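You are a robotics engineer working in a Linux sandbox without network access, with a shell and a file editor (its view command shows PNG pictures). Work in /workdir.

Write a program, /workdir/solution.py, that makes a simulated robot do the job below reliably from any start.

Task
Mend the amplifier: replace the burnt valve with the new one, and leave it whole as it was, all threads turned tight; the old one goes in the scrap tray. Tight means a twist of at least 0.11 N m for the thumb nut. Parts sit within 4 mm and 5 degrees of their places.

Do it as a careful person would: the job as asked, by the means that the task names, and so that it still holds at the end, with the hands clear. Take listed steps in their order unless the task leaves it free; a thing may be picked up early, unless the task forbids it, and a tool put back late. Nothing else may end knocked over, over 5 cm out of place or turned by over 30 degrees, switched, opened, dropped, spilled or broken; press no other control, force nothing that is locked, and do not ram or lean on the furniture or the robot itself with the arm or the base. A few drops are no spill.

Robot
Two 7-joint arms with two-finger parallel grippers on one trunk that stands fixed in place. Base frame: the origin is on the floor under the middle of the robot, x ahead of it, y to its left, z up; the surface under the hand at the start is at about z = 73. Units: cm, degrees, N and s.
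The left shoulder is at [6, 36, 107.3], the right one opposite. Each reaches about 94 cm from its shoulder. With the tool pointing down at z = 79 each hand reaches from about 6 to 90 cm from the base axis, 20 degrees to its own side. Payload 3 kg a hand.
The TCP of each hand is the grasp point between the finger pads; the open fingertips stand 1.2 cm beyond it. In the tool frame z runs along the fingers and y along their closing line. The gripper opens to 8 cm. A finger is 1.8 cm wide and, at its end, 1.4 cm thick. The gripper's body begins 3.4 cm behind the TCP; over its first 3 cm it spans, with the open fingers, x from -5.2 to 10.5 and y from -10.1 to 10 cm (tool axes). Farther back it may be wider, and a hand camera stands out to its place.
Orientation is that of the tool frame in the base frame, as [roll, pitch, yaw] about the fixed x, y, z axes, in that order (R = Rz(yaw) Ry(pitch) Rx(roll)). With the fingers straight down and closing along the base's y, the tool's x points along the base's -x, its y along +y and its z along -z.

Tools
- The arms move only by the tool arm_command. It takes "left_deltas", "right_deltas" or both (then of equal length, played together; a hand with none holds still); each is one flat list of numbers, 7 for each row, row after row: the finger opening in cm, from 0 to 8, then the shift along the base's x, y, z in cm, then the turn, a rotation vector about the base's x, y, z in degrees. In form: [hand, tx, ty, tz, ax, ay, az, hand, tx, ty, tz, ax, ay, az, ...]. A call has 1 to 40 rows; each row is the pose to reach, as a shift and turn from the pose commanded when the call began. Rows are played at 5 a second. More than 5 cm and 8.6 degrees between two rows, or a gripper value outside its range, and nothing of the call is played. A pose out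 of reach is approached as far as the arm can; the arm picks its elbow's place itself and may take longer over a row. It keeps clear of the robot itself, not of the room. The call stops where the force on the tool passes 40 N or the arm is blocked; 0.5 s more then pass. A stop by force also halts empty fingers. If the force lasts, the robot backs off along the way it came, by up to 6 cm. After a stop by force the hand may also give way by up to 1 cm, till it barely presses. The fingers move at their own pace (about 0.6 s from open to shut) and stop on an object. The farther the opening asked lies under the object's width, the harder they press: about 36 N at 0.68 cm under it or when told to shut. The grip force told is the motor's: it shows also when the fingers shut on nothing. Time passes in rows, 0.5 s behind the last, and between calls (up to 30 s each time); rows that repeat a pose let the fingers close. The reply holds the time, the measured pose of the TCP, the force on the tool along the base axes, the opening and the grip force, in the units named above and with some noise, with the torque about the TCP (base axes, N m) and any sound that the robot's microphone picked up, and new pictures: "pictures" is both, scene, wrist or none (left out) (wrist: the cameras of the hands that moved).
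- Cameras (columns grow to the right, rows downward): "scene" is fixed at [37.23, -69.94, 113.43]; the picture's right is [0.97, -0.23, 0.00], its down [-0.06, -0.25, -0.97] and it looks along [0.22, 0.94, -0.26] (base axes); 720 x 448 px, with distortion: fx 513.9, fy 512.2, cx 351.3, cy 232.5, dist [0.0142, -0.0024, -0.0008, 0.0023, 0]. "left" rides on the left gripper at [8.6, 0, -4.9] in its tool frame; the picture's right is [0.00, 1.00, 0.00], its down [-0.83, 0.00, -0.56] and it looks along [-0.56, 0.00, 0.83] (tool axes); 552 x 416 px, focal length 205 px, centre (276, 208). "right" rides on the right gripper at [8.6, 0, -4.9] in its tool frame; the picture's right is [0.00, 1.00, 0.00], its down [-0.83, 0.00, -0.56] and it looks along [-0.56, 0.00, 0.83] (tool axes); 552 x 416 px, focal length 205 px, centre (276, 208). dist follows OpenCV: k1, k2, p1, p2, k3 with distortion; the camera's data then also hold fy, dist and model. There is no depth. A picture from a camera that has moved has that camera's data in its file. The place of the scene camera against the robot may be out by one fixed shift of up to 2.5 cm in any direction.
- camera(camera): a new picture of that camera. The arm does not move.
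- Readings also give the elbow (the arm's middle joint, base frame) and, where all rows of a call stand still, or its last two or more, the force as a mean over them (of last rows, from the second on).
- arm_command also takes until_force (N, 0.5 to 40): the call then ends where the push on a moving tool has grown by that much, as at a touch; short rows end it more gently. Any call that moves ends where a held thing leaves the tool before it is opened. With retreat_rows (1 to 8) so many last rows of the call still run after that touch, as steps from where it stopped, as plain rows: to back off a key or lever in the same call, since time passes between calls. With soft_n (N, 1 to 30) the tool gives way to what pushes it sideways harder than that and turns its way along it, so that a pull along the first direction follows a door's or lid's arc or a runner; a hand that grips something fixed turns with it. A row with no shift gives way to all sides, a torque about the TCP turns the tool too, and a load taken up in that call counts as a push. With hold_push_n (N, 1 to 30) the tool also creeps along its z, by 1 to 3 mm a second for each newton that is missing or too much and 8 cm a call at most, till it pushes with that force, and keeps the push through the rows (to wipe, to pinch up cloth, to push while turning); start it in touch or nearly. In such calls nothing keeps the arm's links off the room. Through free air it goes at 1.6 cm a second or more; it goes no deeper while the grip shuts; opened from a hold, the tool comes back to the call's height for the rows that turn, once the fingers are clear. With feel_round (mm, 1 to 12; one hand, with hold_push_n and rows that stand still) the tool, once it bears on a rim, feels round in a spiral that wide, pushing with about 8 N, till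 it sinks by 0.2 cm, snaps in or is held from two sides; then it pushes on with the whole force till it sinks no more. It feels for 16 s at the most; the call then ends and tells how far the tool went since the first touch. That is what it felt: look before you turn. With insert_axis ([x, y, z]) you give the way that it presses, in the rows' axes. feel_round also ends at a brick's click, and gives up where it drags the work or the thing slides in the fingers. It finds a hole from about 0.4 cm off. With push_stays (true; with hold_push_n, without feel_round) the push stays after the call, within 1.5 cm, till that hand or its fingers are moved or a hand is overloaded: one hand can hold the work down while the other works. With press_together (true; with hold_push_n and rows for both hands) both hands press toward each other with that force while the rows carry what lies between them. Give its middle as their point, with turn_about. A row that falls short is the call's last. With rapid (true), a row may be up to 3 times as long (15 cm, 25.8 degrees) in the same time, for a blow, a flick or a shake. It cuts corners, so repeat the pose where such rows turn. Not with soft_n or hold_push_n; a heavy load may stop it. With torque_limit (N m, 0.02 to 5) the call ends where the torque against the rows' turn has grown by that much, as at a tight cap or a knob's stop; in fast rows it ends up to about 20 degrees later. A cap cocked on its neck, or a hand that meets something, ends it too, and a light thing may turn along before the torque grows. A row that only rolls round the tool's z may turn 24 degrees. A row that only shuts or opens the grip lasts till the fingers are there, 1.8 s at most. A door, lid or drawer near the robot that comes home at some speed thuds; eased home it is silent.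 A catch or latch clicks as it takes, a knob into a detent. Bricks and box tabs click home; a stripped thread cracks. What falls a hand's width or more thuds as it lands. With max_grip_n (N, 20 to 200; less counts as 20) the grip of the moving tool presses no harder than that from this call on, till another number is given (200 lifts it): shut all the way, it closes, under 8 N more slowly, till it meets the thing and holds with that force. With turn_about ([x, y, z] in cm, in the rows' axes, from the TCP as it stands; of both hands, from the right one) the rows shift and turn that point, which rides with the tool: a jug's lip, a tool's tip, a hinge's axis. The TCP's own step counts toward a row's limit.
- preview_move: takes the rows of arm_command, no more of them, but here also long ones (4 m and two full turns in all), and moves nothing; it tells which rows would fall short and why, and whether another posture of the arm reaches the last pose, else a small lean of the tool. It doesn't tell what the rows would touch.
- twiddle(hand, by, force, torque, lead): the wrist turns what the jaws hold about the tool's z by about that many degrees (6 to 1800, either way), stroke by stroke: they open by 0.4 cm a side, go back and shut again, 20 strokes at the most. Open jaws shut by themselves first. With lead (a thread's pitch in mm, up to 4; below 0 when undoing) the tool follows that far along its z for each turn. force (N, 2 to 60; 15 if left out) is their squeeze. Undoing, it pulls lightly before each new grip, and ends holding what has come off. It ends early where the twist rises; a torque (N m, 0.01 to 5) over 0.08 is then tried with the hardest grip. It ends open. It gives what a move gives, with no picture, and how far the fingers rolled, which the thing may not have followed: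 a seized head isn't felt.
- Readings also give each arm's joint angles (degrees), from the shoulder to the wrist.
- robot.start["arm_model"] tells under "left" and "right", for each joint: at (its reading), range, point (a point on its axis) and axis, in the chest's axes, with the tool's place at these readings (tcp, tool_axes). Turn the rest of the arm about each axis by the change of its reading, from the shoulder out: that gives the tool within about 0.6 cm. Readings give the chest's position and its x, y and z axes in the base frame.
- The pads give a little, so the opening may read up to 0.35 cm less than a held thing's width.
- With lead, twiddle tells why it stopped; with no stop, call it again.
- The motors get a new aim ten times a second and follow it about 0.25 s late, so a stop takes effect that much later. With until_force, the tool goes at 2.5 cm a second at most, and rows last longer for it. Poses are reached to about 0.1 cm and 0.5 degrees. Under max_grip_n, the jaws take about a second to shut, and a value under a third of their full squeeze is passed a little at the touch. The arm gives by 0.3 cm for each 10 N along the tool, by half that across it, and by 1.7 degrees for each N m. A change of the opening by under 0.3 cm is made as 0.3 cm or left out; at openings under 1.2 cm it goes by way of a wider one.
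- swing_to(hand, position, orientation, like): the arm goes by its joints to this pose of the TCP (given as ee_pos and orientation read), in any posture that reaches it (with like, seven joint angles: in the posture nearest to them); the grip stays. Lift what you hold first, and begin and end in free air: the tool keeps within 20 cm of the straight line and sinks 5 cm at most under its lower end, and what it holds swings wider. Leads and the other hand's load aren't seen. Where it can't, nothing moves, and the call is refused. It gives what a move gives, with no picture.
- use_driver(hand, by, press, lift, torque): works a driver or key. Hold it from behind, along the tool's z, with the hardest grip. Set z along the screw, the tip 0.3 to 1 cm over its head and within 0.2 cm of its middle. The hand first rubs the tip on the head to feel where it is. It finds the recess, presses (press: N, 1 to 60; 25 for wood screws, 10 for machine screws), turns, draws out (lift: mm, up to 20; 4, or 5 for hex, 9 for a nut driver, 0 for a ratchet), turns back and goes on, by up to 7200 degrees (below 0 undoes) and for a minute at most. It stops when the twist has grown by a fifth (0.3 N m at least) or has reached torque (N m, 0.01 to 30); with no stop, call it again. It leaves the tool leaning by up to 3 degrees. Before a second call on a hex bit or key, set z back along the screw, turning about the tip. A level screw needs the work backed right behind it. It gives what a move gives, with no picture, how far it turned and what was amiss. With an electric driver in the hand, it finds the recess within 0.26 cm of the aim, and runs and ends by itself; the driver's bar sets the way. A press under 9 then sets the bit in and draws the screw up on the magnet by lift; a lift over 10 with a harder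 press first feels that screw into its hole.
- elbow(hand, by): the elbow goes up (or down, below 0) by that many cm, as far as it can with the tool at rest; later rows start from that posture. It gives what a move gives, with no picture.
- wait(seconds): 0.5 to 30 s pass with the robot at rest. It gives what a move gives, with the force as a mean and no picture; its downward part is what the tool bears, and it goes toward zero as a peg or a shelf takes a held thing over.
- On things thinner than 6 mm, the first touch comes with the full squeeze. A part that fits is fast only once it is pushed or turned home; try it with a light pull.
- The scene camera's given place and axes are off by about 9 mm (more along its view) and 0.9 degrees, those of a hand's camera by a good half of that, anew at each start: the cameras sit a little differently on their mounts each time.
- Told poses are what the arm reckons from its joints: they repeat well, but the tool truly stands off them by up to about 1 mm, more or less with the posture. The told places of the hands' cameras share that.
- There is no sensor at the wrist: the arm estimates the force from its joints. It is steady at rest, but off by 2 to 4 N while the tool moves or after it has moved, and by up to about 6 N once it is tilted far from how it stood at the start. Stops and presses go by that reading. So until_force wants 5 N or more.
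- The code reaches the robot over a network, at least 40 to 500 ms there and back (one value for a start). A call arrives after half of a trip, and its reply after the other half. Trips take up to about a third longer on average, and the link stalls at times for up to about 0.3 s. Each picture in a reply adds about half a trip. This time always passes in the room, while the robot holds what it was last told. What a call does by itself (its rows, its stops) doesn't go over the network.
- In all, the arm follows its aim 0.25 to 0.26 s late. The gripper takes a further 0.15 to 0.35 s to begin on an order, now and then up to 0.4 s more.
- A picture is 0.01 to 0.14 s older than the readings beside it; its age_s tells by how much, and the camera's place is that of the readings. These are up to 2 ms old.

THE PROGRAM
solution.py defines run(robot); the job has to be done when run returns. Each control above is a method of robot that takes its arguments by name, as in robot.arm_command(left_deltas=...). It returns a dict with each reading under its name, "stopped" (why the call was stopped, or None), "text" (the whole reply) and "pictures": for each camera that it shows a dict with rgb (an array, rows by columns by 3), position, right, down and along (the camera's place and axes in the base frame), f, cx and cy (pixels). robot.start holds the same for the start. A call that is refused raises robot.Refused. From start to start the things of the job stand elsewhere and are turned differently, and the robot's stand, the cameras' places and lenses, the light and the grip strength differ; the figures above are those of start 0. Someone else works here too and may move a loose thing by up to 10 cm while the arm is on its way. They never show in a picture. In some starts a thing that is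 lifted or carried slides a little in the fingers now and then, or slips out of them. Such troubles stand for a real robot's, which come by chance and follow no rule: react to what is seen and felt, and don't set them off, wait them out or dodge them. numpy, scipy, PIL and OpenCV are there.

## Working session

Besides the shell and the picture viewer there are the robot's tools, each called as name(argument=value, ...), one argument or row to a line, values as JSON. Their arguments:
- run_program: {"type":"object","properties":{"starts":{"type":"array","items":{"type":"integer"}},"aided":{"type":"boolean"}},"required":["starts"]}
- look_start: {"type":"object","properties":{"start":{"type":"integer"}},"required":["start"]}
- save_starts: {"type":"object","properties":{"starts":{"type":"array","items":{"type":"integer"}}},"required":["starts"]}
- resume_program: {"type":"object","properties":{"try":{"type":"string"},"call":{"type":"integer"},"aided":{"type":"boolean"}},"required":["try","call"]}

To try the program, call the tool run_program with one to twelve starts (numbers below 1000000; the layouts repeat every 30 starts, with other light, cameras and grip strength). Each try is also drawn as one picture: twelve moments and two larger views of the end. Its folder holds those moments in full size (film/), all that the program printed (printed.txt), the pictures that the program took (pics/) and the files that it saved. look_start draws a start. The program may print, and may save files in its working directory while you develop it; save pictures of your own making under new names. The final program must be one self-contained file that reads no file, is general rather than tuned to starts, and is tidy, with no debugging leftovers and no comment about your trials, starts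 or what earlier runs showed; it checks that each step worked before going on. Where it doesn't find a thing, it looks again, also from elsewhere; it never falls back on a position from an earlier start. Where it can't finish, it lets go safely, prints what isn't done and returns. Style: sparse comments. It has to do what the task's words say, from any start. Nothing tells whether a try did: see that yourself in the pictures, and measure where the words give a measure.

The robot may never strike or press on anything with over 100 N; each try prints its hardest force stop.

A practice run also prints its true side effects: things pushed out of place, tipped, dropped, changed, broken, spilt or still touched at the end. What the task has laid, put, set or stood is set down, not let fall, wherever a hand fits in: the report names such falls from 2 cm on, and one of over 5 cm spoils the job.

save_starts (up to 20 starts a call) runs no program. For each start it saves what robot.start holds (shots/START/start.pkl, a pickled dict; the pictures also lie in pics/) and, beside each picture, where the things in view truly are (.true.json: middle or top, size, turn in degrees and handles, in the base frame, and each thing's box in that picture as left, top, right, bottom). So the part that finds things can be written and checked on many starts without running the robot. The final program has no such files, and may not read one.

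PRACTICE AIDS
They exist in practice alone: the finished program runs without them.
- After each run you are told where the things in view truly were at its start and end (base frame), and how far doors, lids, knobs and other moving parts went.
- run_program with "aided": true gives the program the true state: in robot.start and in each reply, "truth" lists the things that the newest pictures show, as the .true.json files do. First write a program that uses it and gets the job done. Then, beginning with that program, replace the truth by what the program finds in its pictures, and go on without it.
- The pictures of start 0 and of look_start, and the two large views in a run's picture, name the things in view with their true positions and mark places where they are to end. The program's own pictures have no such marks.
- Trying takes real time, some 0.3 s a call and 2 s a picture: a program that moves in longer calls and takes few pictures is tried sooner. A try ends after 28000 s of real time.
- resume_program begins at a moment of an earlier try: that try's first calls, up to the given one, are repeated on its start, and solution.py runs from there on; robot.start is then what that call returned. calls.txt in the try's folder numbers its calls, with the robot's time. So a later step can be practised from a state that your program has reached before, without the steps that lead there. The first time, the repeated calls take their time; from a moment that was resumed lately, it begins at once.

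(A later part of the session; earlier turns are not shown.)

View /workdir/runs/066_start1042/film.png

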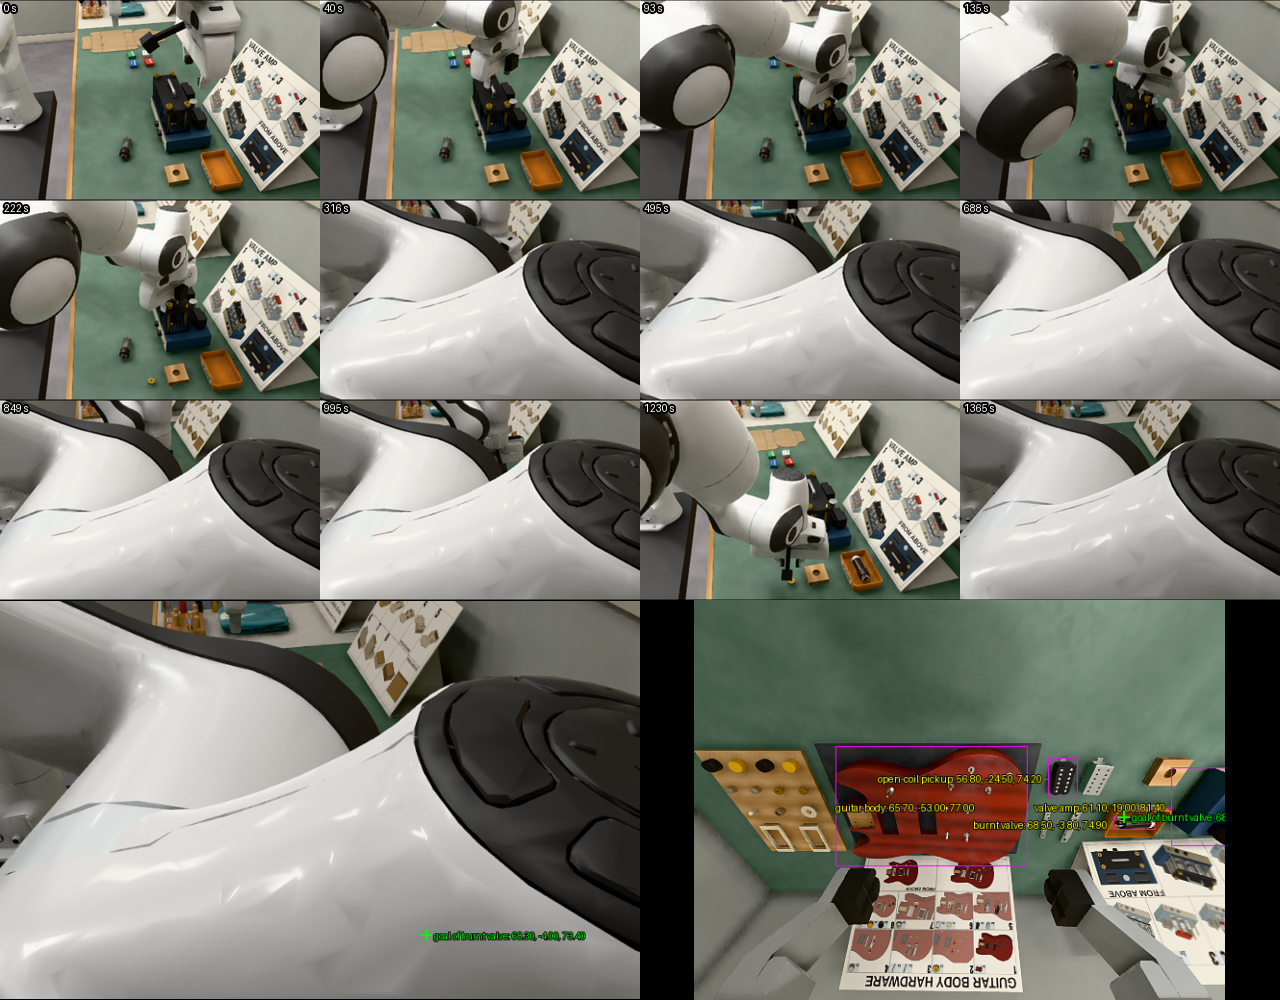

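```bash
cd /workdir && cat src/job.py
```

```text
# The job

TRIES, BACK = 20, 15.5
LOOKOUTS = ((-14, -10), (-14, 14), (4, -24), (4, 24), (-10, -42), (-10, 44), (16, -10), (16, 12), (-28, -16), (-28, 16),
            (14, -36), (14, 38))
FALL_LOOKOUTS = ((0, 14), (4, 42), (-16, 20), (-12, -12), (8, -18))
MEETING = np.array([45, 0, 102.0])
SIDE_GRIP, SIDEWAYS = MEETING - 4.4 * UP, spin(X, 90) @ upright(90)
PROBES = np.vstack([np.zeros(3), circle(0.25, 0, n=4), circle(0.5, 0, n=8)])


class Job:
    def __init__(self, robot):
        self.robot = robot
        self.left, self.right = Arm(robot, "left"), Arm(robot, "right")
        self.nuts = [Part("thumb nut", ANY_NUT, NUT_BODY, self.left if y > 0 else self.right, (x, y, 0, PLATE),
                          (-13.8 + x, 2.55 * y), sure=0.85) for x, y, _ in sorted(STUDS, key=lambda stud: -stud[1])]
        self.cage = Part("valve cage", CAGE, CAGE_BODY, self.left, (0, 0, -90, 79.2), (-1, 29),
                         (-90, -45, 0, 45), sure=0.55, lookout=106, tumbled=TumbledCage)
        self.damper = Part("valve damper", DAMPER, DAMPER_BODY, self.left, (0, -1.7, -90, 86.5), (-14, 32),
                           (0, -90), sure=0.7, tumbled=TumbledDamper)
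        self.burnt = Part("burnt valve", BURNT, VALVE_BODY, self.right, parking=(-17, -14))
        self.valve = Part("new valve", VALVE, VALVE_BODY, self.right, parking=(-17, -14))
        self.tray = Part("scrap tray", TRAY, None, self.right, parking=(6, -20))
        self.socket, self.decoys = None, []

    def steps(self):
        return [("find the amplifier with the left hand", self.calibrate, self.left),
                ("find the amplifier with the right hand", self.calibrate, self.right),
                *[("take a thumb nut off", self.take_off, nut) for nut in self.nuts[::-1]],
                ("take the cage off", self.take_off, self.cage),
                ("take the damper off", self.take_off, self.damper),
                ("put the burnt valve in the scrap tray", self.scrap, self.burnt),
                ("plug the new valve in", self.plug_in, self.valve),
                ("put the damper back", self.put_back, self.damper),
                ("put the cage back", self.put_back, self.cage),
                *[("turn a thumb nut tight", self.screw_on, nut) for nut in self.nuts]]

    def attempt(self, step, *what):
        for tried in range(TRIES):
            try:
                if tried:
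                    self.settle()
                for part in (self.cage, self.damper):
                    if part.astray and step not in (self.finish, self.let_go):
                        self.recover(part)
                step(*what)
                return True
            except (Setback, self.robot.Refused) as trouble:
                print(f"Setback: {trouble}")
        return False

    def settle(self):
        """Let things come to rest, and get both hands empty and clear."""
        reply = self.robot.wait(seconds=3)
        for arm in (self.left, self.right):
            arm.read(reply, anew=True)
            if not arm.load:
                arm.release(min(8.0, max(arm.opening, arm.gap + 1.0)))
            arm.unwind()
            if not arm.load:
                arm.rise()
        for arm in (self.right, self.left):
            if arm.load:
                self.put_aside(arm)

    def finish(self):
        self.settle()
        self.left.rest()
        self.right.rest()

    def let_go(self):
        """Set down whatever a hand still holds, right where it is."""
        for arm in (self.left, self.right):
            if load := arm.load:
                arm.touch(BENCH + 1.3)
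                arm.release(load.grasp.opening)
        self.finish()

    def other(self, arm):
        return self.right if arm is self.left else self.left

    def use(self, arm):
        self.other(arm).rest()
        if arm.contorted() and not arm.load:
            arm.rest()
        return arm

    # Finding things

    def rough_amp(self, arm):
        for y in (9, -8, 26):
            self.use(arm).travel(np.array([52, y, 110.0]), upright(0), 8.0)
            place, alike = search(arm.look(), WHOLE_AMP, [62, 5, 0], 35, 0.8, np.arange(-24, 25, 4.0))
            if alike > 0.65:
                return place
        raise Setback("the amplifier is not to be seen")

    def calibrate(self, arm):
        """Work out the amplifier's place and the camera's mounting from the nuts, seen from several sides."""
        amp = self.rough_amp(arm)
        middle = amp.at(0, 6 * arm.sign, 98)
        poses = [(amp.at(-14, y * arm.sign, 106), upright(0)) for y in (26, 10)]
        sights = []
        for pos, rot in poses + [(middle, arm.facing(middle, roll)) for roll in (95, 20, -55, -130)]:
            self.use(arm).travel(pos, rot, 8.0)
            view = arm.look()
            sights += [(view, stud, pixel) for stud in STUDS
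                       if (pixel := nut_pixel(view, amp.at(*stud[:2], 90.2))) is not None]

        def misses(n):
            out = [0.6 * (n[:6] - arm.mount), [5 * (n[9] - 90.2)]]
            for view, stud, pixel in sights:
                view.remount(n[:6])
                out.append(view.project(Place(n[6:8], n[8]).at(*stud[:2], n[9])) - pixel)
            return np.concatenate(out)

        solved = least_squares(misses, [*arm.mount, *amp.xy, amp.yaw, 90.2], loss="soft_l1", f_scale=0.4)
        if len(sights) < 9 or np.median(np.abs(solved.fun[7:])) > 0.5:
            raise Setback("the thumb nuts were not seen well enough")
        arm.mount, arm.amp = solved.x[:6], Place(solved.x[6:8], solved.x[8])

    def check_amp(self, arm):
        """Look whether the amplifier has moved, and follow it; gives the view."""
        amp = arm.amp
        self.use(arm).travel(amp.at(0, 0, 97), upright(amp.yaw), 8.0)
        view = arm.look()
        marks = stud_marks(self.nuts, self.cage.fitted)
        place, alike = search(view, marks, amp.at(), 1.0, 0.15, amp.yaw + np.arange(-3, 3.1))
        if alike < 0.45:
            rough, _ = search(view, CAGED_AMP if self.cage.fitted else OPEN_AMP, amp.at(), 13, 0.6,
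                              amp.yaw + np.arange(-45, 46, 3.0))
            place, alike = search(view, marks, rough.at(), 2.0, 0.15, rough.yaw + np.arange(-6, 6.1))
        if alike < 0.35:
            raise Setback("the amplifier's studs are not to be seen")
        if differ(amp.pose(), place.pose(), 0.3, 1.5):
            for each in (self.left, self.right):
                each.amp = Place.of(place.pose() @ inv(amp.pose()) @ each.amp.pose())
            return self.check_amp(arm)
        return view

    def blocks(self, arm, part):
        """The tall things that the hand has to clear while it handles a part."""
        amp = arm.amp
        blocks = [Block(amp, (-5.7, 10.8), (-12.6, 12.6), CHASSIS), Block(amp, (-7.5, -5), (-12.6, 12.6), 77.6),
                  Block(amp, (-1.5, 1.5), (-6.1, 2.7), 87.7), Block(amp, (4, 10), (-9.5, 9.5), 87)]
        blocks += [Block(Place(amp.at(*nut.seat[:2])), (-half, half), (-half, half), 90.2)
                   for nut in self.nuts for half in [1.0 if nut.fitted else 0.3]]
        if self.cage.fitted:
            blocks += [Block(amp, (-4, 4), (-10, 10), PLATE), Block(amp, (-0.6, 0.6), (-4.5, 4.5), 91.9)]
        elif part is not self.cage and self.cage.berth:
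            blocks.append(cage_block(self.cage.berth))
        return blocks

    def surroundings(self, arm, views, part, seen):
        """The blocks and all that the views show on the bench besides the part; what stands at its back may be tall."""
        but, blocks, cage = carry(seen.pose, part.body) if seen else None, self.blocks(arm, part), self.cage
        if part is not cage and cage.berth and not cage.fitted:
            parked = (CAGE.spot(view, cage.berth.xy, 12) for view in views[:3])
            blocks += [cage_block(each.place) for each in parked if each and each.share > cage.sure]
        return blocks + [Clutter(views, but), TallClutter(views, but, lambda cells: arm.amp.local(cells)[:, 0] > BACK)]

    def in_the_way(self, arm, views, part, seen):
        """The surroundings of a part that is to be picked up, with the scrap tray in its true shape."""
        tray = max(filter(None, (TRAY.spot(view, seen.pos, 14) for view in views[:3])), key=SHARE, default=None)
        if tray and seen.floor == TRAY_FLOOR:
            return self.blocks(arm, part) + tray_walls(tray.place, 9)
        return self.surroundings(arm, views, part, seen) + ([tray_block(tray.place)] if tray else [])

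    def spot(self, arm, view, part, centre, radius):
        """The best sighting of a part on any of the surfaces it may rest on, or None."""
        others = [arm.amp.at(*nut.seat[:2], 89.8) if nut.fitted else nut.near for nut in self.nuts if nut is not part]
        studs = carry(arm.amp.pose(), around(STUDS, grid([0], [0], range(80, 91))))

        def on(floor):
            def allowed(centres):
                x, y, _ = arm.amp.local(centres).T
                on_plate, on_amp = (abs(x) < 4) & (abs(y) < 10), (abs(x - 2.55) < 8.3) & (abs(y) < 12.6)
                ok = {BENCH: ~on_amp, CHASSIS: on_amp & ~(on_plate & self.cage.fitted)}.get(floor, on_plate)
                if part not in self.nuts:
                    return ok & (x < BACK + 2)
                ok &= (x < BACK) | (view.shows("bench", centres[:, None] + circle(2, 0, n=8)).mean(1) > 0.45)
                return (ok & ~view.in_line(centres, others + self.decoys, 1.6)
                        & ~view.in_line(centres, studs if floor < PLATE else (), 0.8))
            return allowed

        floors = [BENCH] + [CHASSIS] * (part in self.nuts) + ([part.seat[3]] if part.seat else [])
        sightings = (part.spot(view, centre, radius, floor, on(floor)) for floor in floors)
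        seen = max(filter(None, sightings), key=SHARE, default=None)
        if seen and seen.floor == BENCH and part is not self.tray and (tray := TRAY.spot(view, seen.pos, 7)):
            if tray_block(tray.place).distance(seen.pos[None]) < -0.5:
                return part.spot(view, seen.pos, 1.5, TRAY_FLOOR) or seen
        return seen

    def arm_for(self, part, place):
        arms = [part.arm] + [self.other(part.arm)] * (part is not self.tray)
        return self.use(min(arms, key=lambda arm: max(arm.strain(level(place, 76), arm.facing(place, -30)), 0.35)))

    def close_in(self, part, place):
        """Look at a place and follow a sighting till it lies below; gives the arm, its views and the sighting."""
        earlier = far = None
        for _ in range(3):
            arm = self.arm_for(part, place)
            arm.hover(place, max(part.lookout, 102 if arm.amp.local(place)[0] > 11 else 0))
            view = arm.look()
            seen = self.spot(arm, view, part, place, 2.5)
            if not seen or seen.share < part.sure:
                if part in self.nuts and far and far.share >= part.sure:  # glare can hide a nut from above
                    return arm, [earlier, view], far
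                seen = max(filter(None, (seen, self.spot(arm, view, part, place, 24))), key=SHARE, default=None)
            if not seen:
                break
            if apart(seen.pos, place) < 6:
                return arm, [view], seen
            earlier, far, place = view, seen, seen.pos
        return None

    def find(self, part):
        """Look round till a part is seen for sure, or else take the best of the doubtful sightings."""
        amp, doubtful = part.arm.amp, []
        first = amp.at(*part.seat[:2]) if part.fitted else amp.at(*part.parking) if part.near is None else part.near
        for place in [first] + sorted((amp.at(*xy) for xy in LOOKOUTS), key=lambda place: apart(place, first)):
            found = self.close_in(part, place)
            if found and found[2].share >= part.sure:
                break
            doubtful += [found[2]] if found else []
        else:
            found = doubtful and self.close_in(part, max(doubtful, key=SHARE).pos)
        if not found:
            self.decoys, part.astray = [], True
            raise Setback(f"the {part.name} is not to be found")
        part.near, part.yaw = found[2].pos, found[2].place.yaw
        if part in self.nuts and norm(part.near - amp.at(*part.seat[:2], 89.9)) < 0.8:
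            part.fitted = True
            raise Setback("a thumb nut is on its stud after all")
        return found

    def find_fallen(self, part):
        """Look from three sides at one place after another till the cage or the damper is seen, in any attitude."""
        amp, found = part.arm.amp, []
        places = [amp.at() if part.near is None else part.near, *(amp.at(*xy) for xy in FALL_LOOKOUTS)]
        for _ in range(2 * len(places)):
            place = places.pop(0)
            arm, views = self.arm_for(part, place), []
            for roll in (-120, 80, -20):
                arm.hover(place, max(part.lookout, 102), arm.facing(place, roll))
                views.append(arm.look())
            seen = part.spot_anyhow(views, place, 24)
            if seen.share > 0.47 and apart(seen.pos, place) > 10:
                places.insert(0, seen.pos)
            elif seen.share > 0.55:
                found.append((arm, views, seen))
            if not places or found and found[-1][2].share > 0.7:
                break
        if not found:
            raise Setback(f"the {part.name} is not to be found")
        arm, views, seen = max(found, key=lambda each: each[2].share)
        part.near, part.yaw = seen.pos, seen.place.yaw
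        return self.use(arm), views, seen

    # Picking up and laying down

    def inspect(self, arm, views, rough, obstacles):
        """Look at a nut from more sides to make sure of it and to tell which way up it rests."""
        def above(grasp):
            return frame(8 * UP) @ rough.hand_pose(grasp)

        self.decoys.append(rough.pos)
        sides = arm.ranked(NUT.grasps, above, obstacles)
        for looks in range(1, 5):
            side, pose = sides[0], above(sides[0])
            sides = [other for other in sides if differ(other.pose, side.pose, 3, 55)]
            while clearance(obstacles, carry(pose, hand(side.opening))) < 0.2:
                pose = frame(UP) @ pose
            arm.travel(*split(pose), side.opening)
            views.append(arm.look())
            seen = triangulate(views, rough)
            clear = [view for view in views if shows_nut(view, seen.pos)]
            if looks > 1 and len(clear) > 1:
                self.decoys.pop()
                return resting_nut(clear, seen)
        raise Setback("what looked like a thumb nut is not one, or has moved")

    def plan_grasp(self, part, arm, views, seen):
        """The best grasp that there is room and reach for, and the sighting that it belongs to."""
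        if part in self.nuts:
            seen = self.inspect(arm, views, seen, self.in_the_way(arm, views, part, seen))
        obstacles = self.in_the_way(arm, views, part, seen) if seen.floor < CHASSIS - 1 or part in self.nuts else []
< truncated lines 291-463 >
... min((part.arm.effort(grasp, place.pose(BENCH) @ grasp.pose, obstacles) + 0.7
                             for grasp in tipping), default=part.arm.strain(place.at(), upright(place.yaw)))
                if cost < least and clearance(obstacles, carry(frame(pos, rot), HAND)) > 0.6 and arm.reaches(pos, rot):
                    least, best = cost, place
            if best:
                part.laid.append(best.pose())
                return best
        raise Setback(f"there is no room to lay the {part.name} down")

    def put_aside(self, arm):
        part = arm.load.part
        if arm is self.left and arm.load.look is STANDING_VALVE:
            arm = self.pass_to_right()
        load = arm.load
        berth = part.berth or self.free_place(arm, load)
        part.berth = berth if part is self.cage else None
        pos, rot = load.hand_for(load.laid_at(berth))
        if part in self.nuts and arm.aim[2] > PLATE:
            self.via_side(arm, arm.aim_rot)
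        self.convey(arm, pos + 4.5 * UP, rot)
        touched = arm.touch(pos[2] - 0.8, step=0.3)
        if touched is not None and touched > pos[2] + 1.2:
            part.berth = Place(berth.xy + [-2, 3], berth.yaw) if part is self.cage else None
            raise Setback(f"the {part.name} met something on its way down")
        arm.release(load.grasp.opening)
        part.berth, part.near, part.yaw = berth, berth.at(z=BENCH + 1), berth.yaw
        arm.go(arm.aim + 4 * way_out(rot), step=1.2)

    def recover(self, part):
        """Find the cage or the damper after a mishap, and lay it out on the bench unless it stands well."""
        found = arm, _, seen = self.find_fallen(part)
        part.fitted = seen.floor != BENCH
        if seen.look is not CAGE and not part.fitted:
            self.pick(part, found, aside=True)
            if part is self.cage:
                arm.go(level(arm.aim, max(arm.aim[2], 88)), step=1.0)
                self.check_hold(arm, arm.look())
            self.put_aside(arm)
        elif not part.fitted:
            part.berth = seen.place
        part.astray = False

    # Stripping and rebuilding

    def take_off(self, part):
        arm = part.arm
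        if part.fitted and part in self.nuts:
            part.berth = self.free_place(arm, Load(part, NUT))
            self.unscrew(part)
        else:
            if part.fitted:
                self.check_amp(arm)
            found = arm, _, seen = self.find(part)
            if seen.floor == BENCH and seen.share >= part.sure:
                part.fitted = False
                return
            self.pick(part, found, aside=True)
        self.put_aside(arm)

    def unscrew(self, nut):
        arm, load = nut.arm, Load(nut, NUT)
        self.check_amp(arm)
        axis = arm.amp.at(*nut.seat[:2])
        arm.travel(level(axis, 92), arm.stroke_start(1, axis), 2.8)
        nut.fitted, nut.near = False, level(axis, PLATE + 1)
        arm.trim()
        arm.reach_down(90.3)
        arm.strokes(11, 1, axis)
        arm.release(2.8)
        arm.go(arm.aim, upright(nut.berth.yaw))
        arm.grip(load)
        if arm.touch(arm.aim[2] + 1.5, 8.0, 0.3) is not None:
            arm.release(2.8)
            raise Setback("a thumb nut is still on its thread")

    def put_back(self, part):
        """Lower the damper or the cage on to its seat, probing round where it stands on something."""
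        view = self.check_amp(part.arm)
        if part.fitted and part.at_home(self.find(part)[2]):
            return
        if part is self.cage and not part.fitted and not self.damper.at_home(self.damper.home().again(view)):
            self.put_back(self.damper)
        arm, home = self.fetch(part), part.home()
        pos, rot = arm.load.hand_for(home.pose)
        self.convey(arm, level(pos, 91 + pos[2] - home.floor), rot)
        self.check_hold(arm, arm.look())
        pos, rot = arm.load.hand_for(home.pose)
        arm.go(level(pos, arm.aim[2]), rot)
        arm.trim()
        for offset in PROBES:
            arm.go(level(pos + offset, arm.aim[2]))
            touched = arm.touch(pos[2] - 0.7, step=0.4)
            if touched is None or touched < pos[2] + 0.3:
                break
            arm.go(level(arm.aim, touched + 0.7))
        if touched is None or touched > pos[2] + 0.3:
            if touched and part is self.damper:  # its hollows may face up
                self.turn_over()
            raise Setback(f"the {part.name} did not find its seat")
        arm.release(arm.load.grasp.opening)
        part.fitted, part.yaw = True, home.place.yaw
        arm.go(arm.aim + 7 * UP, step=1.5)
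        if not part.at_home(home.again(arm.look())):
            part.astray = True
            raise Setback(f"the {part.name} does not sit in its place")

    def screw_on(self, nut):
        arm = nut.arm
        self.check_amp(arm)
        axis = arm.amp.at(*nut.seat[:2])
        if nut.fitted:
            arm.travel(level(axis, 92), arm.stroke_start(-1, axis), 2.8)
            arm.reach_down(90.72)
        else:
            axis = self.set_on_stud(self.fetch(nut), axis)
        arm.strokes(9, -1, axis)
        tight = arm.tighten(axis)
        nut.fitted = arm.gap > 1.6
        arm.release(2.8)
        if not nut.fitted:
            raise Setback("a thumb nut is not on its stud")
        arm.go(level(axis, 92.4), step=1.5)
        arm.release(0.0)
        if all((arm.touch(91.3, step=0.2) or 0) > 91.7 for _ in range(2)):
            self.take_off(nut)
            raise Setback("a thumb nut has not run down its stud")
        arm.rise()
        if not tight:
            raise Setback("a thumb nut does not feel tight")

    def set_on_stud(self, arm, axis):
        """Set the held nut on its stud; gives the stud's place as seen from close by."""
        nut = arm.load.part
        rot = arm.aim_rot if arm.strain(axis, arm.aim_rot) < 0.3 else arm.facing(axis, -30)
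        if arm.aim[2] < PLATE:
            self.via_side(arm, rot)
        self.convey(arm, level(axis, 92.9), rot)
        view = arm.look()
        if self.check_hold(arm, view):
            raise Setback("a thumb nut has slid in the fingers")
        place, _ = search(view, stud_marks([nut], True), arm.amp.at(), 0.5, 0.1, [arm.amp.yaw])
        found, share = fit(view, lambda n: [level(n, 0) + STUD_END], place.at(*nut.seat[:2])[:2], np.ones(2), ["olive"])
        if share > 0.6 and 0.1 < apart(found, axis) < 0.7:
            axis = level(found, 0)
        arm.go(level(axis, 92))
        arm.trim()
        touched = arm.touch(90.45, step=0.15)
        if touched is not None and touched > 91.05:
            arm.play([(arm.opening, arm.aim, arm.aim_rot)] * 3, hold_push_n=8, feel_round=3)
            touched = arm.pos[2]
        if touched is None or touched > 91.05:
            raise Setback("a thumb nut did not find its stud")
        arm.release(2.8)
        nut.fitted, nut.near = True, level(axis, PLATE + 1)
        arm.go(level(axis, 90.72))
        arm.go(arm.aim, arm.stroke_start(-1, axis))
        return axis

    # From hand to hand: the left holds from above, the right from the side

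    def right_takes(self, load):
        side = self.right
        side.opening = load.grasp.opening + 0.7
        side.go(SIDE_GRIP - 12 * Y, SIDEWAYS)
        side.go(SIDE_GRIP - 5 * Y, step=2.0)
        if side.move(SIDE_GRIP, step=0.5, until_force=8):
            raise Setback(f"the right hand met the {load.part.name} too early")
        side.grip(load)

    def left_takes(self, load, pos, rot):
        top, opening = self.left, load.grasp.opening + 0.2
        try:
            top.travel(pos + 7 * UP, rot, opening)
            top.go(pos + 3.8 * UP)
            top.reach_down(pos[2])
            top.grip(load)
            self.right.release(opening)
        finally:
            if not top.load:
                top.go(pos + 7 * UP, step=1.5)
                top.rest()

    def part_hands(self):
        self.right.go(SIDE_GRIP - 9 * Y, step=1.5)
        self.right.go(SIDE_GRIP - 28 * Y, upright(90))

    def pass_to_right(self):
        top, valve = self.left, self.left.load.part
        self.use(top).travel(MEETING, upright(0))
        try:
            self.right_takes(Load(valve, valve.look))
            top.peel_off()
            top.go(MEETING + 7 * UP, step=1.5)
            top.rest()
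        finally:
            self.part_hands()
        return self.right

    def pass_to_left(self):
        side = self.right
        side.travel(SIDE_GRIP - 12 * Y, upright(90))
        side.go(SIDE_GRIP - 6 * Y, SIDEWAYS)
        side.go(SIDE_GRIP)
        try:
            self.left_takes(Load(side.load.part, STANDING_VALVE), MEETING, upright(0))
        finally:
            self.part_hands()
        side.rest()

    def turn_over(self):
        """The right hand takes the damper by its end, rolls it over and gives it back."""
        top, load = self.left, self.left.load
        pos, rot = load.hand_for(frame(SIDE_GRIP + [0, 4, 0.75], spin(UP, -90)))
        self.use(top).travel(pos, rot)
        try:
            self.right_takes(Load(load.part, DAMPER, BY_ITS_END))
            top.release(load.grasp.opening)
            top.go(pos + [0, 3, 7], step=1.5)
            self.right.go(SIDE_GRIP, SIDEWAYS @ spin(UP, 180))
            self.left_takes(load, pos, rot)
        finally:
            self.part_hands()

    # The valves

    def socket_taken(self):
        """Look whether a valve stands in the burnt one's socket, which is first told by that valve's milky cap."""
        view, amp = self.check_amp(self.left), self.left.amp
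        if self.socket is None:
            caps = {y: view.sample(view.rgb.mean(2), view.project(amp.at(0, y, 87.5) + VALVE_CAP)) for y in SOCKETS}
            milky = [y for y, cap in caps.items() if np.ptp(np.percentile(cap, (10, 90))) < 0.3 * np.median(cap)]
            if len(milky) != 1:
                raise Setback("the burnt valve cannot be told from the sound one")
            self.socket = milky[0]
        return view.shows("black", amp.at(0, self.socket) + VALVE_FOOT).mean() > 0.55

    def unplug(self, burnt):
        arm = self.left
        arm.travel(arm.amp.at(0, self.socket, 90), upright(arm.amp.yaw - 90), 4.4)
        arm.trim()
        arm.reach_down(85.55)
        arm.grip(Load(burnt, STANDING_VALVE))
        if arm.move(level(arm.aim, 88), step=0.3):
            arm.release(4.4)
            raise Setback("the burnt valve does not come out")
        arm.rise()

    def scrap(self, burnt):
        if self.socket_taken():
            self.unplug(burnt)
            self.pass_to_right()
        elif self.scrapped():
            return
        else:
            self.fetch(burnt)
        arm, _, tray = self.find(self.tray)
        obstacles, opening = tray_walls(tray.place, 0.3) + self.blocks(arm, burnt), arm.load.grasp.width + 0.8

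        def laid(way):
            flip, skew, roll, dx, dy, lift = way
            return tray.place.pose(75 + lift) @ frame([dx, dy, 0], spin(UP, flip + skew) @ spin(X, roll) @ LYING)

        def merit(way):
            pos, rot = arm.load.hand_for(laid(way))
            room = clearance(obstacles, carry(frame(pos, rot), hand(opening)))
            return min(room, 0.6) - np.abs(way) @ [0, 0.004, 0.008, 0.05, 0.02, 0.2] - arm.strain(pos, rot)

        ways = product((0, 180), (0, -10, 10), (0, -10, 10), (0, -1, 1), (0, -0.5, 0.5), (0, 0.6, 1.2))
        pose = laid(max(ways, key=merit))
        pos, rot = arm.load.hand_for(pose)
        arm.travel(pos + 4.5 * UP, rot)
        if not tray.again(arm.look().cut_off(carry(arm.pose @ arm.load.pose, burnt.body))):
            raise Setback("the scrap tray is no longer where it was seen")
        touched = arm.touch(pos[2] - 0.3, step=0.3)
        if touched is not None and touched > pos[2] + 1.0:
            raise Setback("the burnt valve met the tray's rim")
        arm.release(opening)
        burnt.near = pose[:3, 3]
        arm.go(pos + 5 * UP, step=1.2)
        if not self.scrapped():
            raise Setback("the burnt valve is not seen in the tray")

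    def scrapped(self):
        _, (view,), tray = self.find(self.tray)
        yaws = tray.place.yaw + np.add.outer((0, 180), np.arange(-40, 41, 10)).ravel()
        return search(view, BURNT.marks[:2], level(tray.pos, 75), 2, 0.5, yaws)[1] > 0.68

    def plug_in(self, valve):
        arm, taken = self.left, self.socket_taken()
        axis, rot = arm.amp.at(0, self.socket), upright(arm.amp.yaw - 90)
        if not taken:
            self.fetch(valve)
            self.pass_to_left()
            arm.travel(level(axis, 89), rot)
            arm.trim()
            self.find_socket(arm, axis)
            arm.release(4.4)
            valve.near = axis
            arm.go(level(axis, arm.aim[2]))
        else:
            arm.travel(level(axis, 90), rot, 4.4)
        arm.reach_down(85.7)
        arm.grip(Load(valve, STANDING_VALVE))
        self.press_home(arm, axis)

    def press_home(self, arm, axis):
        """Push the held valve down till it snaps in, let go, and feel where its top stands."""
        load, arm.load, arm.sounds = arm.load, None, ""
        for force in (25, 36):
            if "snap" not in arm.sounds:
                arm.move(level(arm.aim, 83.7), step=0.15, until_force=force)
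                arm.go(level(arm.aim, 85.6))
        arm.peel_off()
        arm.go(level(axis, 91), step=1.5)
        arm.release(0.0)
        if arm.gap > 2:
            arm.load = load
            raise Setback("the new valve came out again with the fingers")
        top = arm.touch(88.2, step=0.2)
        if top is not None and "snap" not in arm.sounds.rpartition("pop")[2]:
            arm.move(level(axis, 87), step=0.15, until_force=36)
        arm.go(level(axis, 91))
        if top is None or top > 89 and "snap" not in arm.sounds.rpartition("pop")[2]:
            raise Setback("the new valve has not snapped home")

    def find_socket(self, arm, axis):
        """Probe with the held valve till its spigot drops into the socket."""
        heights = []
        for offset in PROBES:
            arm.go(level(axis + offset, arm.aim[2]))
            heights.append(arm.touch(85.0))
            if heights[-1] is None:
                raise Setback("the new valve did not meet its socket")
            if heights[-1] < max(86.2, max(heights) - 0.6):
                return
            arm.go(level(arm.aim, heights[-1] + 1.4))
            if heights[-1] > heights[0] + 0.6:
                arm.go(level(axis, arm.aim[2]))
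                arm.touch(85.0)
                return
        raise Setback("the new valve did not find its socket")


def run(robot):
    job = Job(robot)
    steps = job.steps()
    while steps and job.attempt(*steps[0][1:]):
        del steps[0]
    clear = job.attempt(job.finish) or job.attempt(job.let_go)
    undone = [name for name, *_ in steps] + ["get the hands empty and clear"] * (not clear)
    print("Not done: " + "; ".join(undone) if undone else "The amplifier is mended.")
```

```bash
cd /workdir && for s in 1035 1039 1040 1041 1042; do echo $s; ls runs/066_start$s/pics | grep png | tail -8 | tr '\n' ' '; echo; done; tail -45 runs/066_start1035/calls.txt
```

```text
1035
550_right.png 581_right.png 584_right.png 587_right.png 591_right.png 596_right.png 598_right.png 607_right.png 
1039
666_right.png 699_right.png 701_right.png 704_right.png 708_right.png 713_right.png 715_right.png 723_right.png 
1040
593_right.png 624_right.png 626_right.png 629_right.png 634_right.png 639_right.png 641_right.png 650_right.png 
1041
746_right.png 758_right.png 760_right.png 764_right.png 768_right.png 773_right.png 775_right.png 784_right.png 
1042
526_right.png 556_right.png 558_right.png 562_right.png 566_right.png 571_right.png 573_right.png 581_right.png 
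535 1233.1 s arm_command
536 1234.8 s arm_command
537 1234.9 s camera
538 1236.4 s arm_command
539 1236.5 s camera
540 1237.8 s arm_command
541 1240.3 s arm_command
542 1241.9 s arm_command
543 1243.5 s arm_command
544 1244.6 s arm_command
545 1246.6 s arm_command
546 1248.7 s arm_command
547 1250.7 s arm_command
548 1250.9 s camera
549 1252.1 s arm_command
550 1254.8 s arm_command
551 1256.0 s arm_command
552 1257.0 s arm_command
553 1260.5 s arm_command
554 1266.7 s arm_command
555 1273.0 s arm_command
556 1279.0 s arm_command
557 1285.2 s arm_command
558 1291.3 s arm_command
559 1297.5 s arm_command
560 1303.5 s arm_command
561 1309.6 s arm_command
562 1313.0 s arm_command
563 1314.5 s arm_command
564 1317.7 s arm_command
565 1319.3 s arm_command
566 1320.6 s arm_command
567 1321.8 s arm_command
568 1323.0 s arm_command
569 1324.7 s arm_command
570 1328.7 s arm_command
571 1330.1 s arm_command
572 1331.4 s arm_command
573 1332.8 s arm_command
574 1334.8 s arm_command
575 1336.1 s arm_command
576 1339.7 s wait
577 1340.7 s arm_command
578 1342.2 s arm_command
579 1345.6 s arm_command
```

```bash
cd /workdir && grep -n "def strokes" -B14 -A60 src/arm.py
```

```text
162-        if not -0.3 < self.gap - load.grasp.width < 0.3 + load.grasp.askew:
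163-            self.release(load.grasp.opening)
164-            raise Setback(f"the fingers did not get hold of the {load.part.name}")
165-        self.load = load
166-
167-    def release(self, opening):
168-        self.load = None
169-        self.play([(opening, self.aim, self.aim_rot)] * 2)
170-
171-    def peel_off(self):
172-        """Let go of a standing valve with a little twist, since its glass may cling to a pad."""
173-        self.release(4.3)
174-        self.play([(4.3, self.aim, self.aim_rot @ spin(UP, roll)) for roll in (6, 12, 12, 0, -12, -12, 0, 0)])
175-
176:    def strokes(self, count, way, axis):
177-        """Turn a nut off (way 1) or on (way -1) in wide wrist strokes that follow its thread."""
178-        rolls = np.linspace(-130, 100, 11)[::way * self.sign]
179-        heights = np.clip(self.aim[2] + way * 0.051 * np.linspace(0, count, 10 * count + 1), 90.3, 90.82)
180-        for k in range(count):
181-            zs = heights[10 * k:10 * k + 11]
182-            rows = [(1.1 if way > 0 else 1.45, level(axis, z), self.facing(axis, q)) for z, q in zip(zs, rolls)]
183-            rows.append(rows[-1])
184-            if k < count - 1:
185-                rows += [(2.8, level(axis, zs[-1]), self.facing(axis, q)) for q in (*rolls[::-1], rolls[0])]
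186-            if self.play(rows)["stopped"]:
187-                raise Setback("the hand was stopped while turning a nut")
188-
189-    def firm_stroke(self, axis):
190-        """One more stroke that tightens a nut; tells whether the twist rose well past what counts as tight."""
191-        self.release(2.8)
192-        self.go(level(axis, 90.3), self.stroke_start(-1, axis))
193-        self.play([(1.1, self.aim, self.aim_rot)] * 3)
194-        rows = [(1.1, self.aim, self.aim_rot @ spin(UP, roll)) for roll in np.arange(7, 225, 7)]
195-        return "torque" in (self.play(rows, torque_limit=0.25)["stopped"] or "")
196-
197-    def tighten(self, axis):
198-        """Firm strokes till two in a row have met the stop; tells whether they have."""
199-        stops = 0
200-        for _ in range(6):
201-            stops = stops + 1 if self.firm_stroke(axis) else 0
202-            if stops == 2 or self.gap < 1.6:
203-                break
204-        return stops == 2
205-
206-    def stroke_start(self, way, axis):
207-        return self.facing(axis, -130 if way * self.sign > 0 else 100)
208-
209-    def look(self):
210-        return View(self.robot.camera(camera=self.side)["pictures"][self.side], self.pos, self.mount)
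211-
212-    def contorted(self):
213-        """Whether elbow or wrist have swung far from the posture that the camera was calibrated in."""
214-        return abs(self.joints[2] - self.joints[0]) > 90 or abs(self.joints[4]) > 110
215-
216-    def swing(self, pos, rot, like):
217-        angles = list(Rotation.from_matrix(rot).as_euler("xyz", degrees=True))
218-        self.read(self.robot.swing_to(hand=self.side, position=list(pos), orientation=angles, like=like), anew=True)
219-
220-    def unwind(self):
221-        """If the wrist has flipped over, lift the hand in as many goes as it takes and swing the wrist back."""
222-        if abs(self.joints[4]) > 140:
223-            for _ in range(30):
224-                self.aim, self.aim_rot = self.pos, self.rot
225-                if self.pos[2] > 103 or self.move(level(self.pos, 104)):
226-                    break
227-            *upper, twist, bend, roll = self.joints
228-            with suppress(self.robot.Refused):
229-                self.swing(self.pos, self.rot, [*upper, twist - np.copysign(180, twist), -bend, wrap(roll + 225) - 45])
230-
231-    def rest(self):
232-        pos = np.array([45, 46.0 * self.sign, 108])
233-        with suppress(Setback):
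234-            if norm(self.aim - pos) > 1:
235-                self.travel(pos, upright(0), 8.0)
236-        with suppress(Setback):
```

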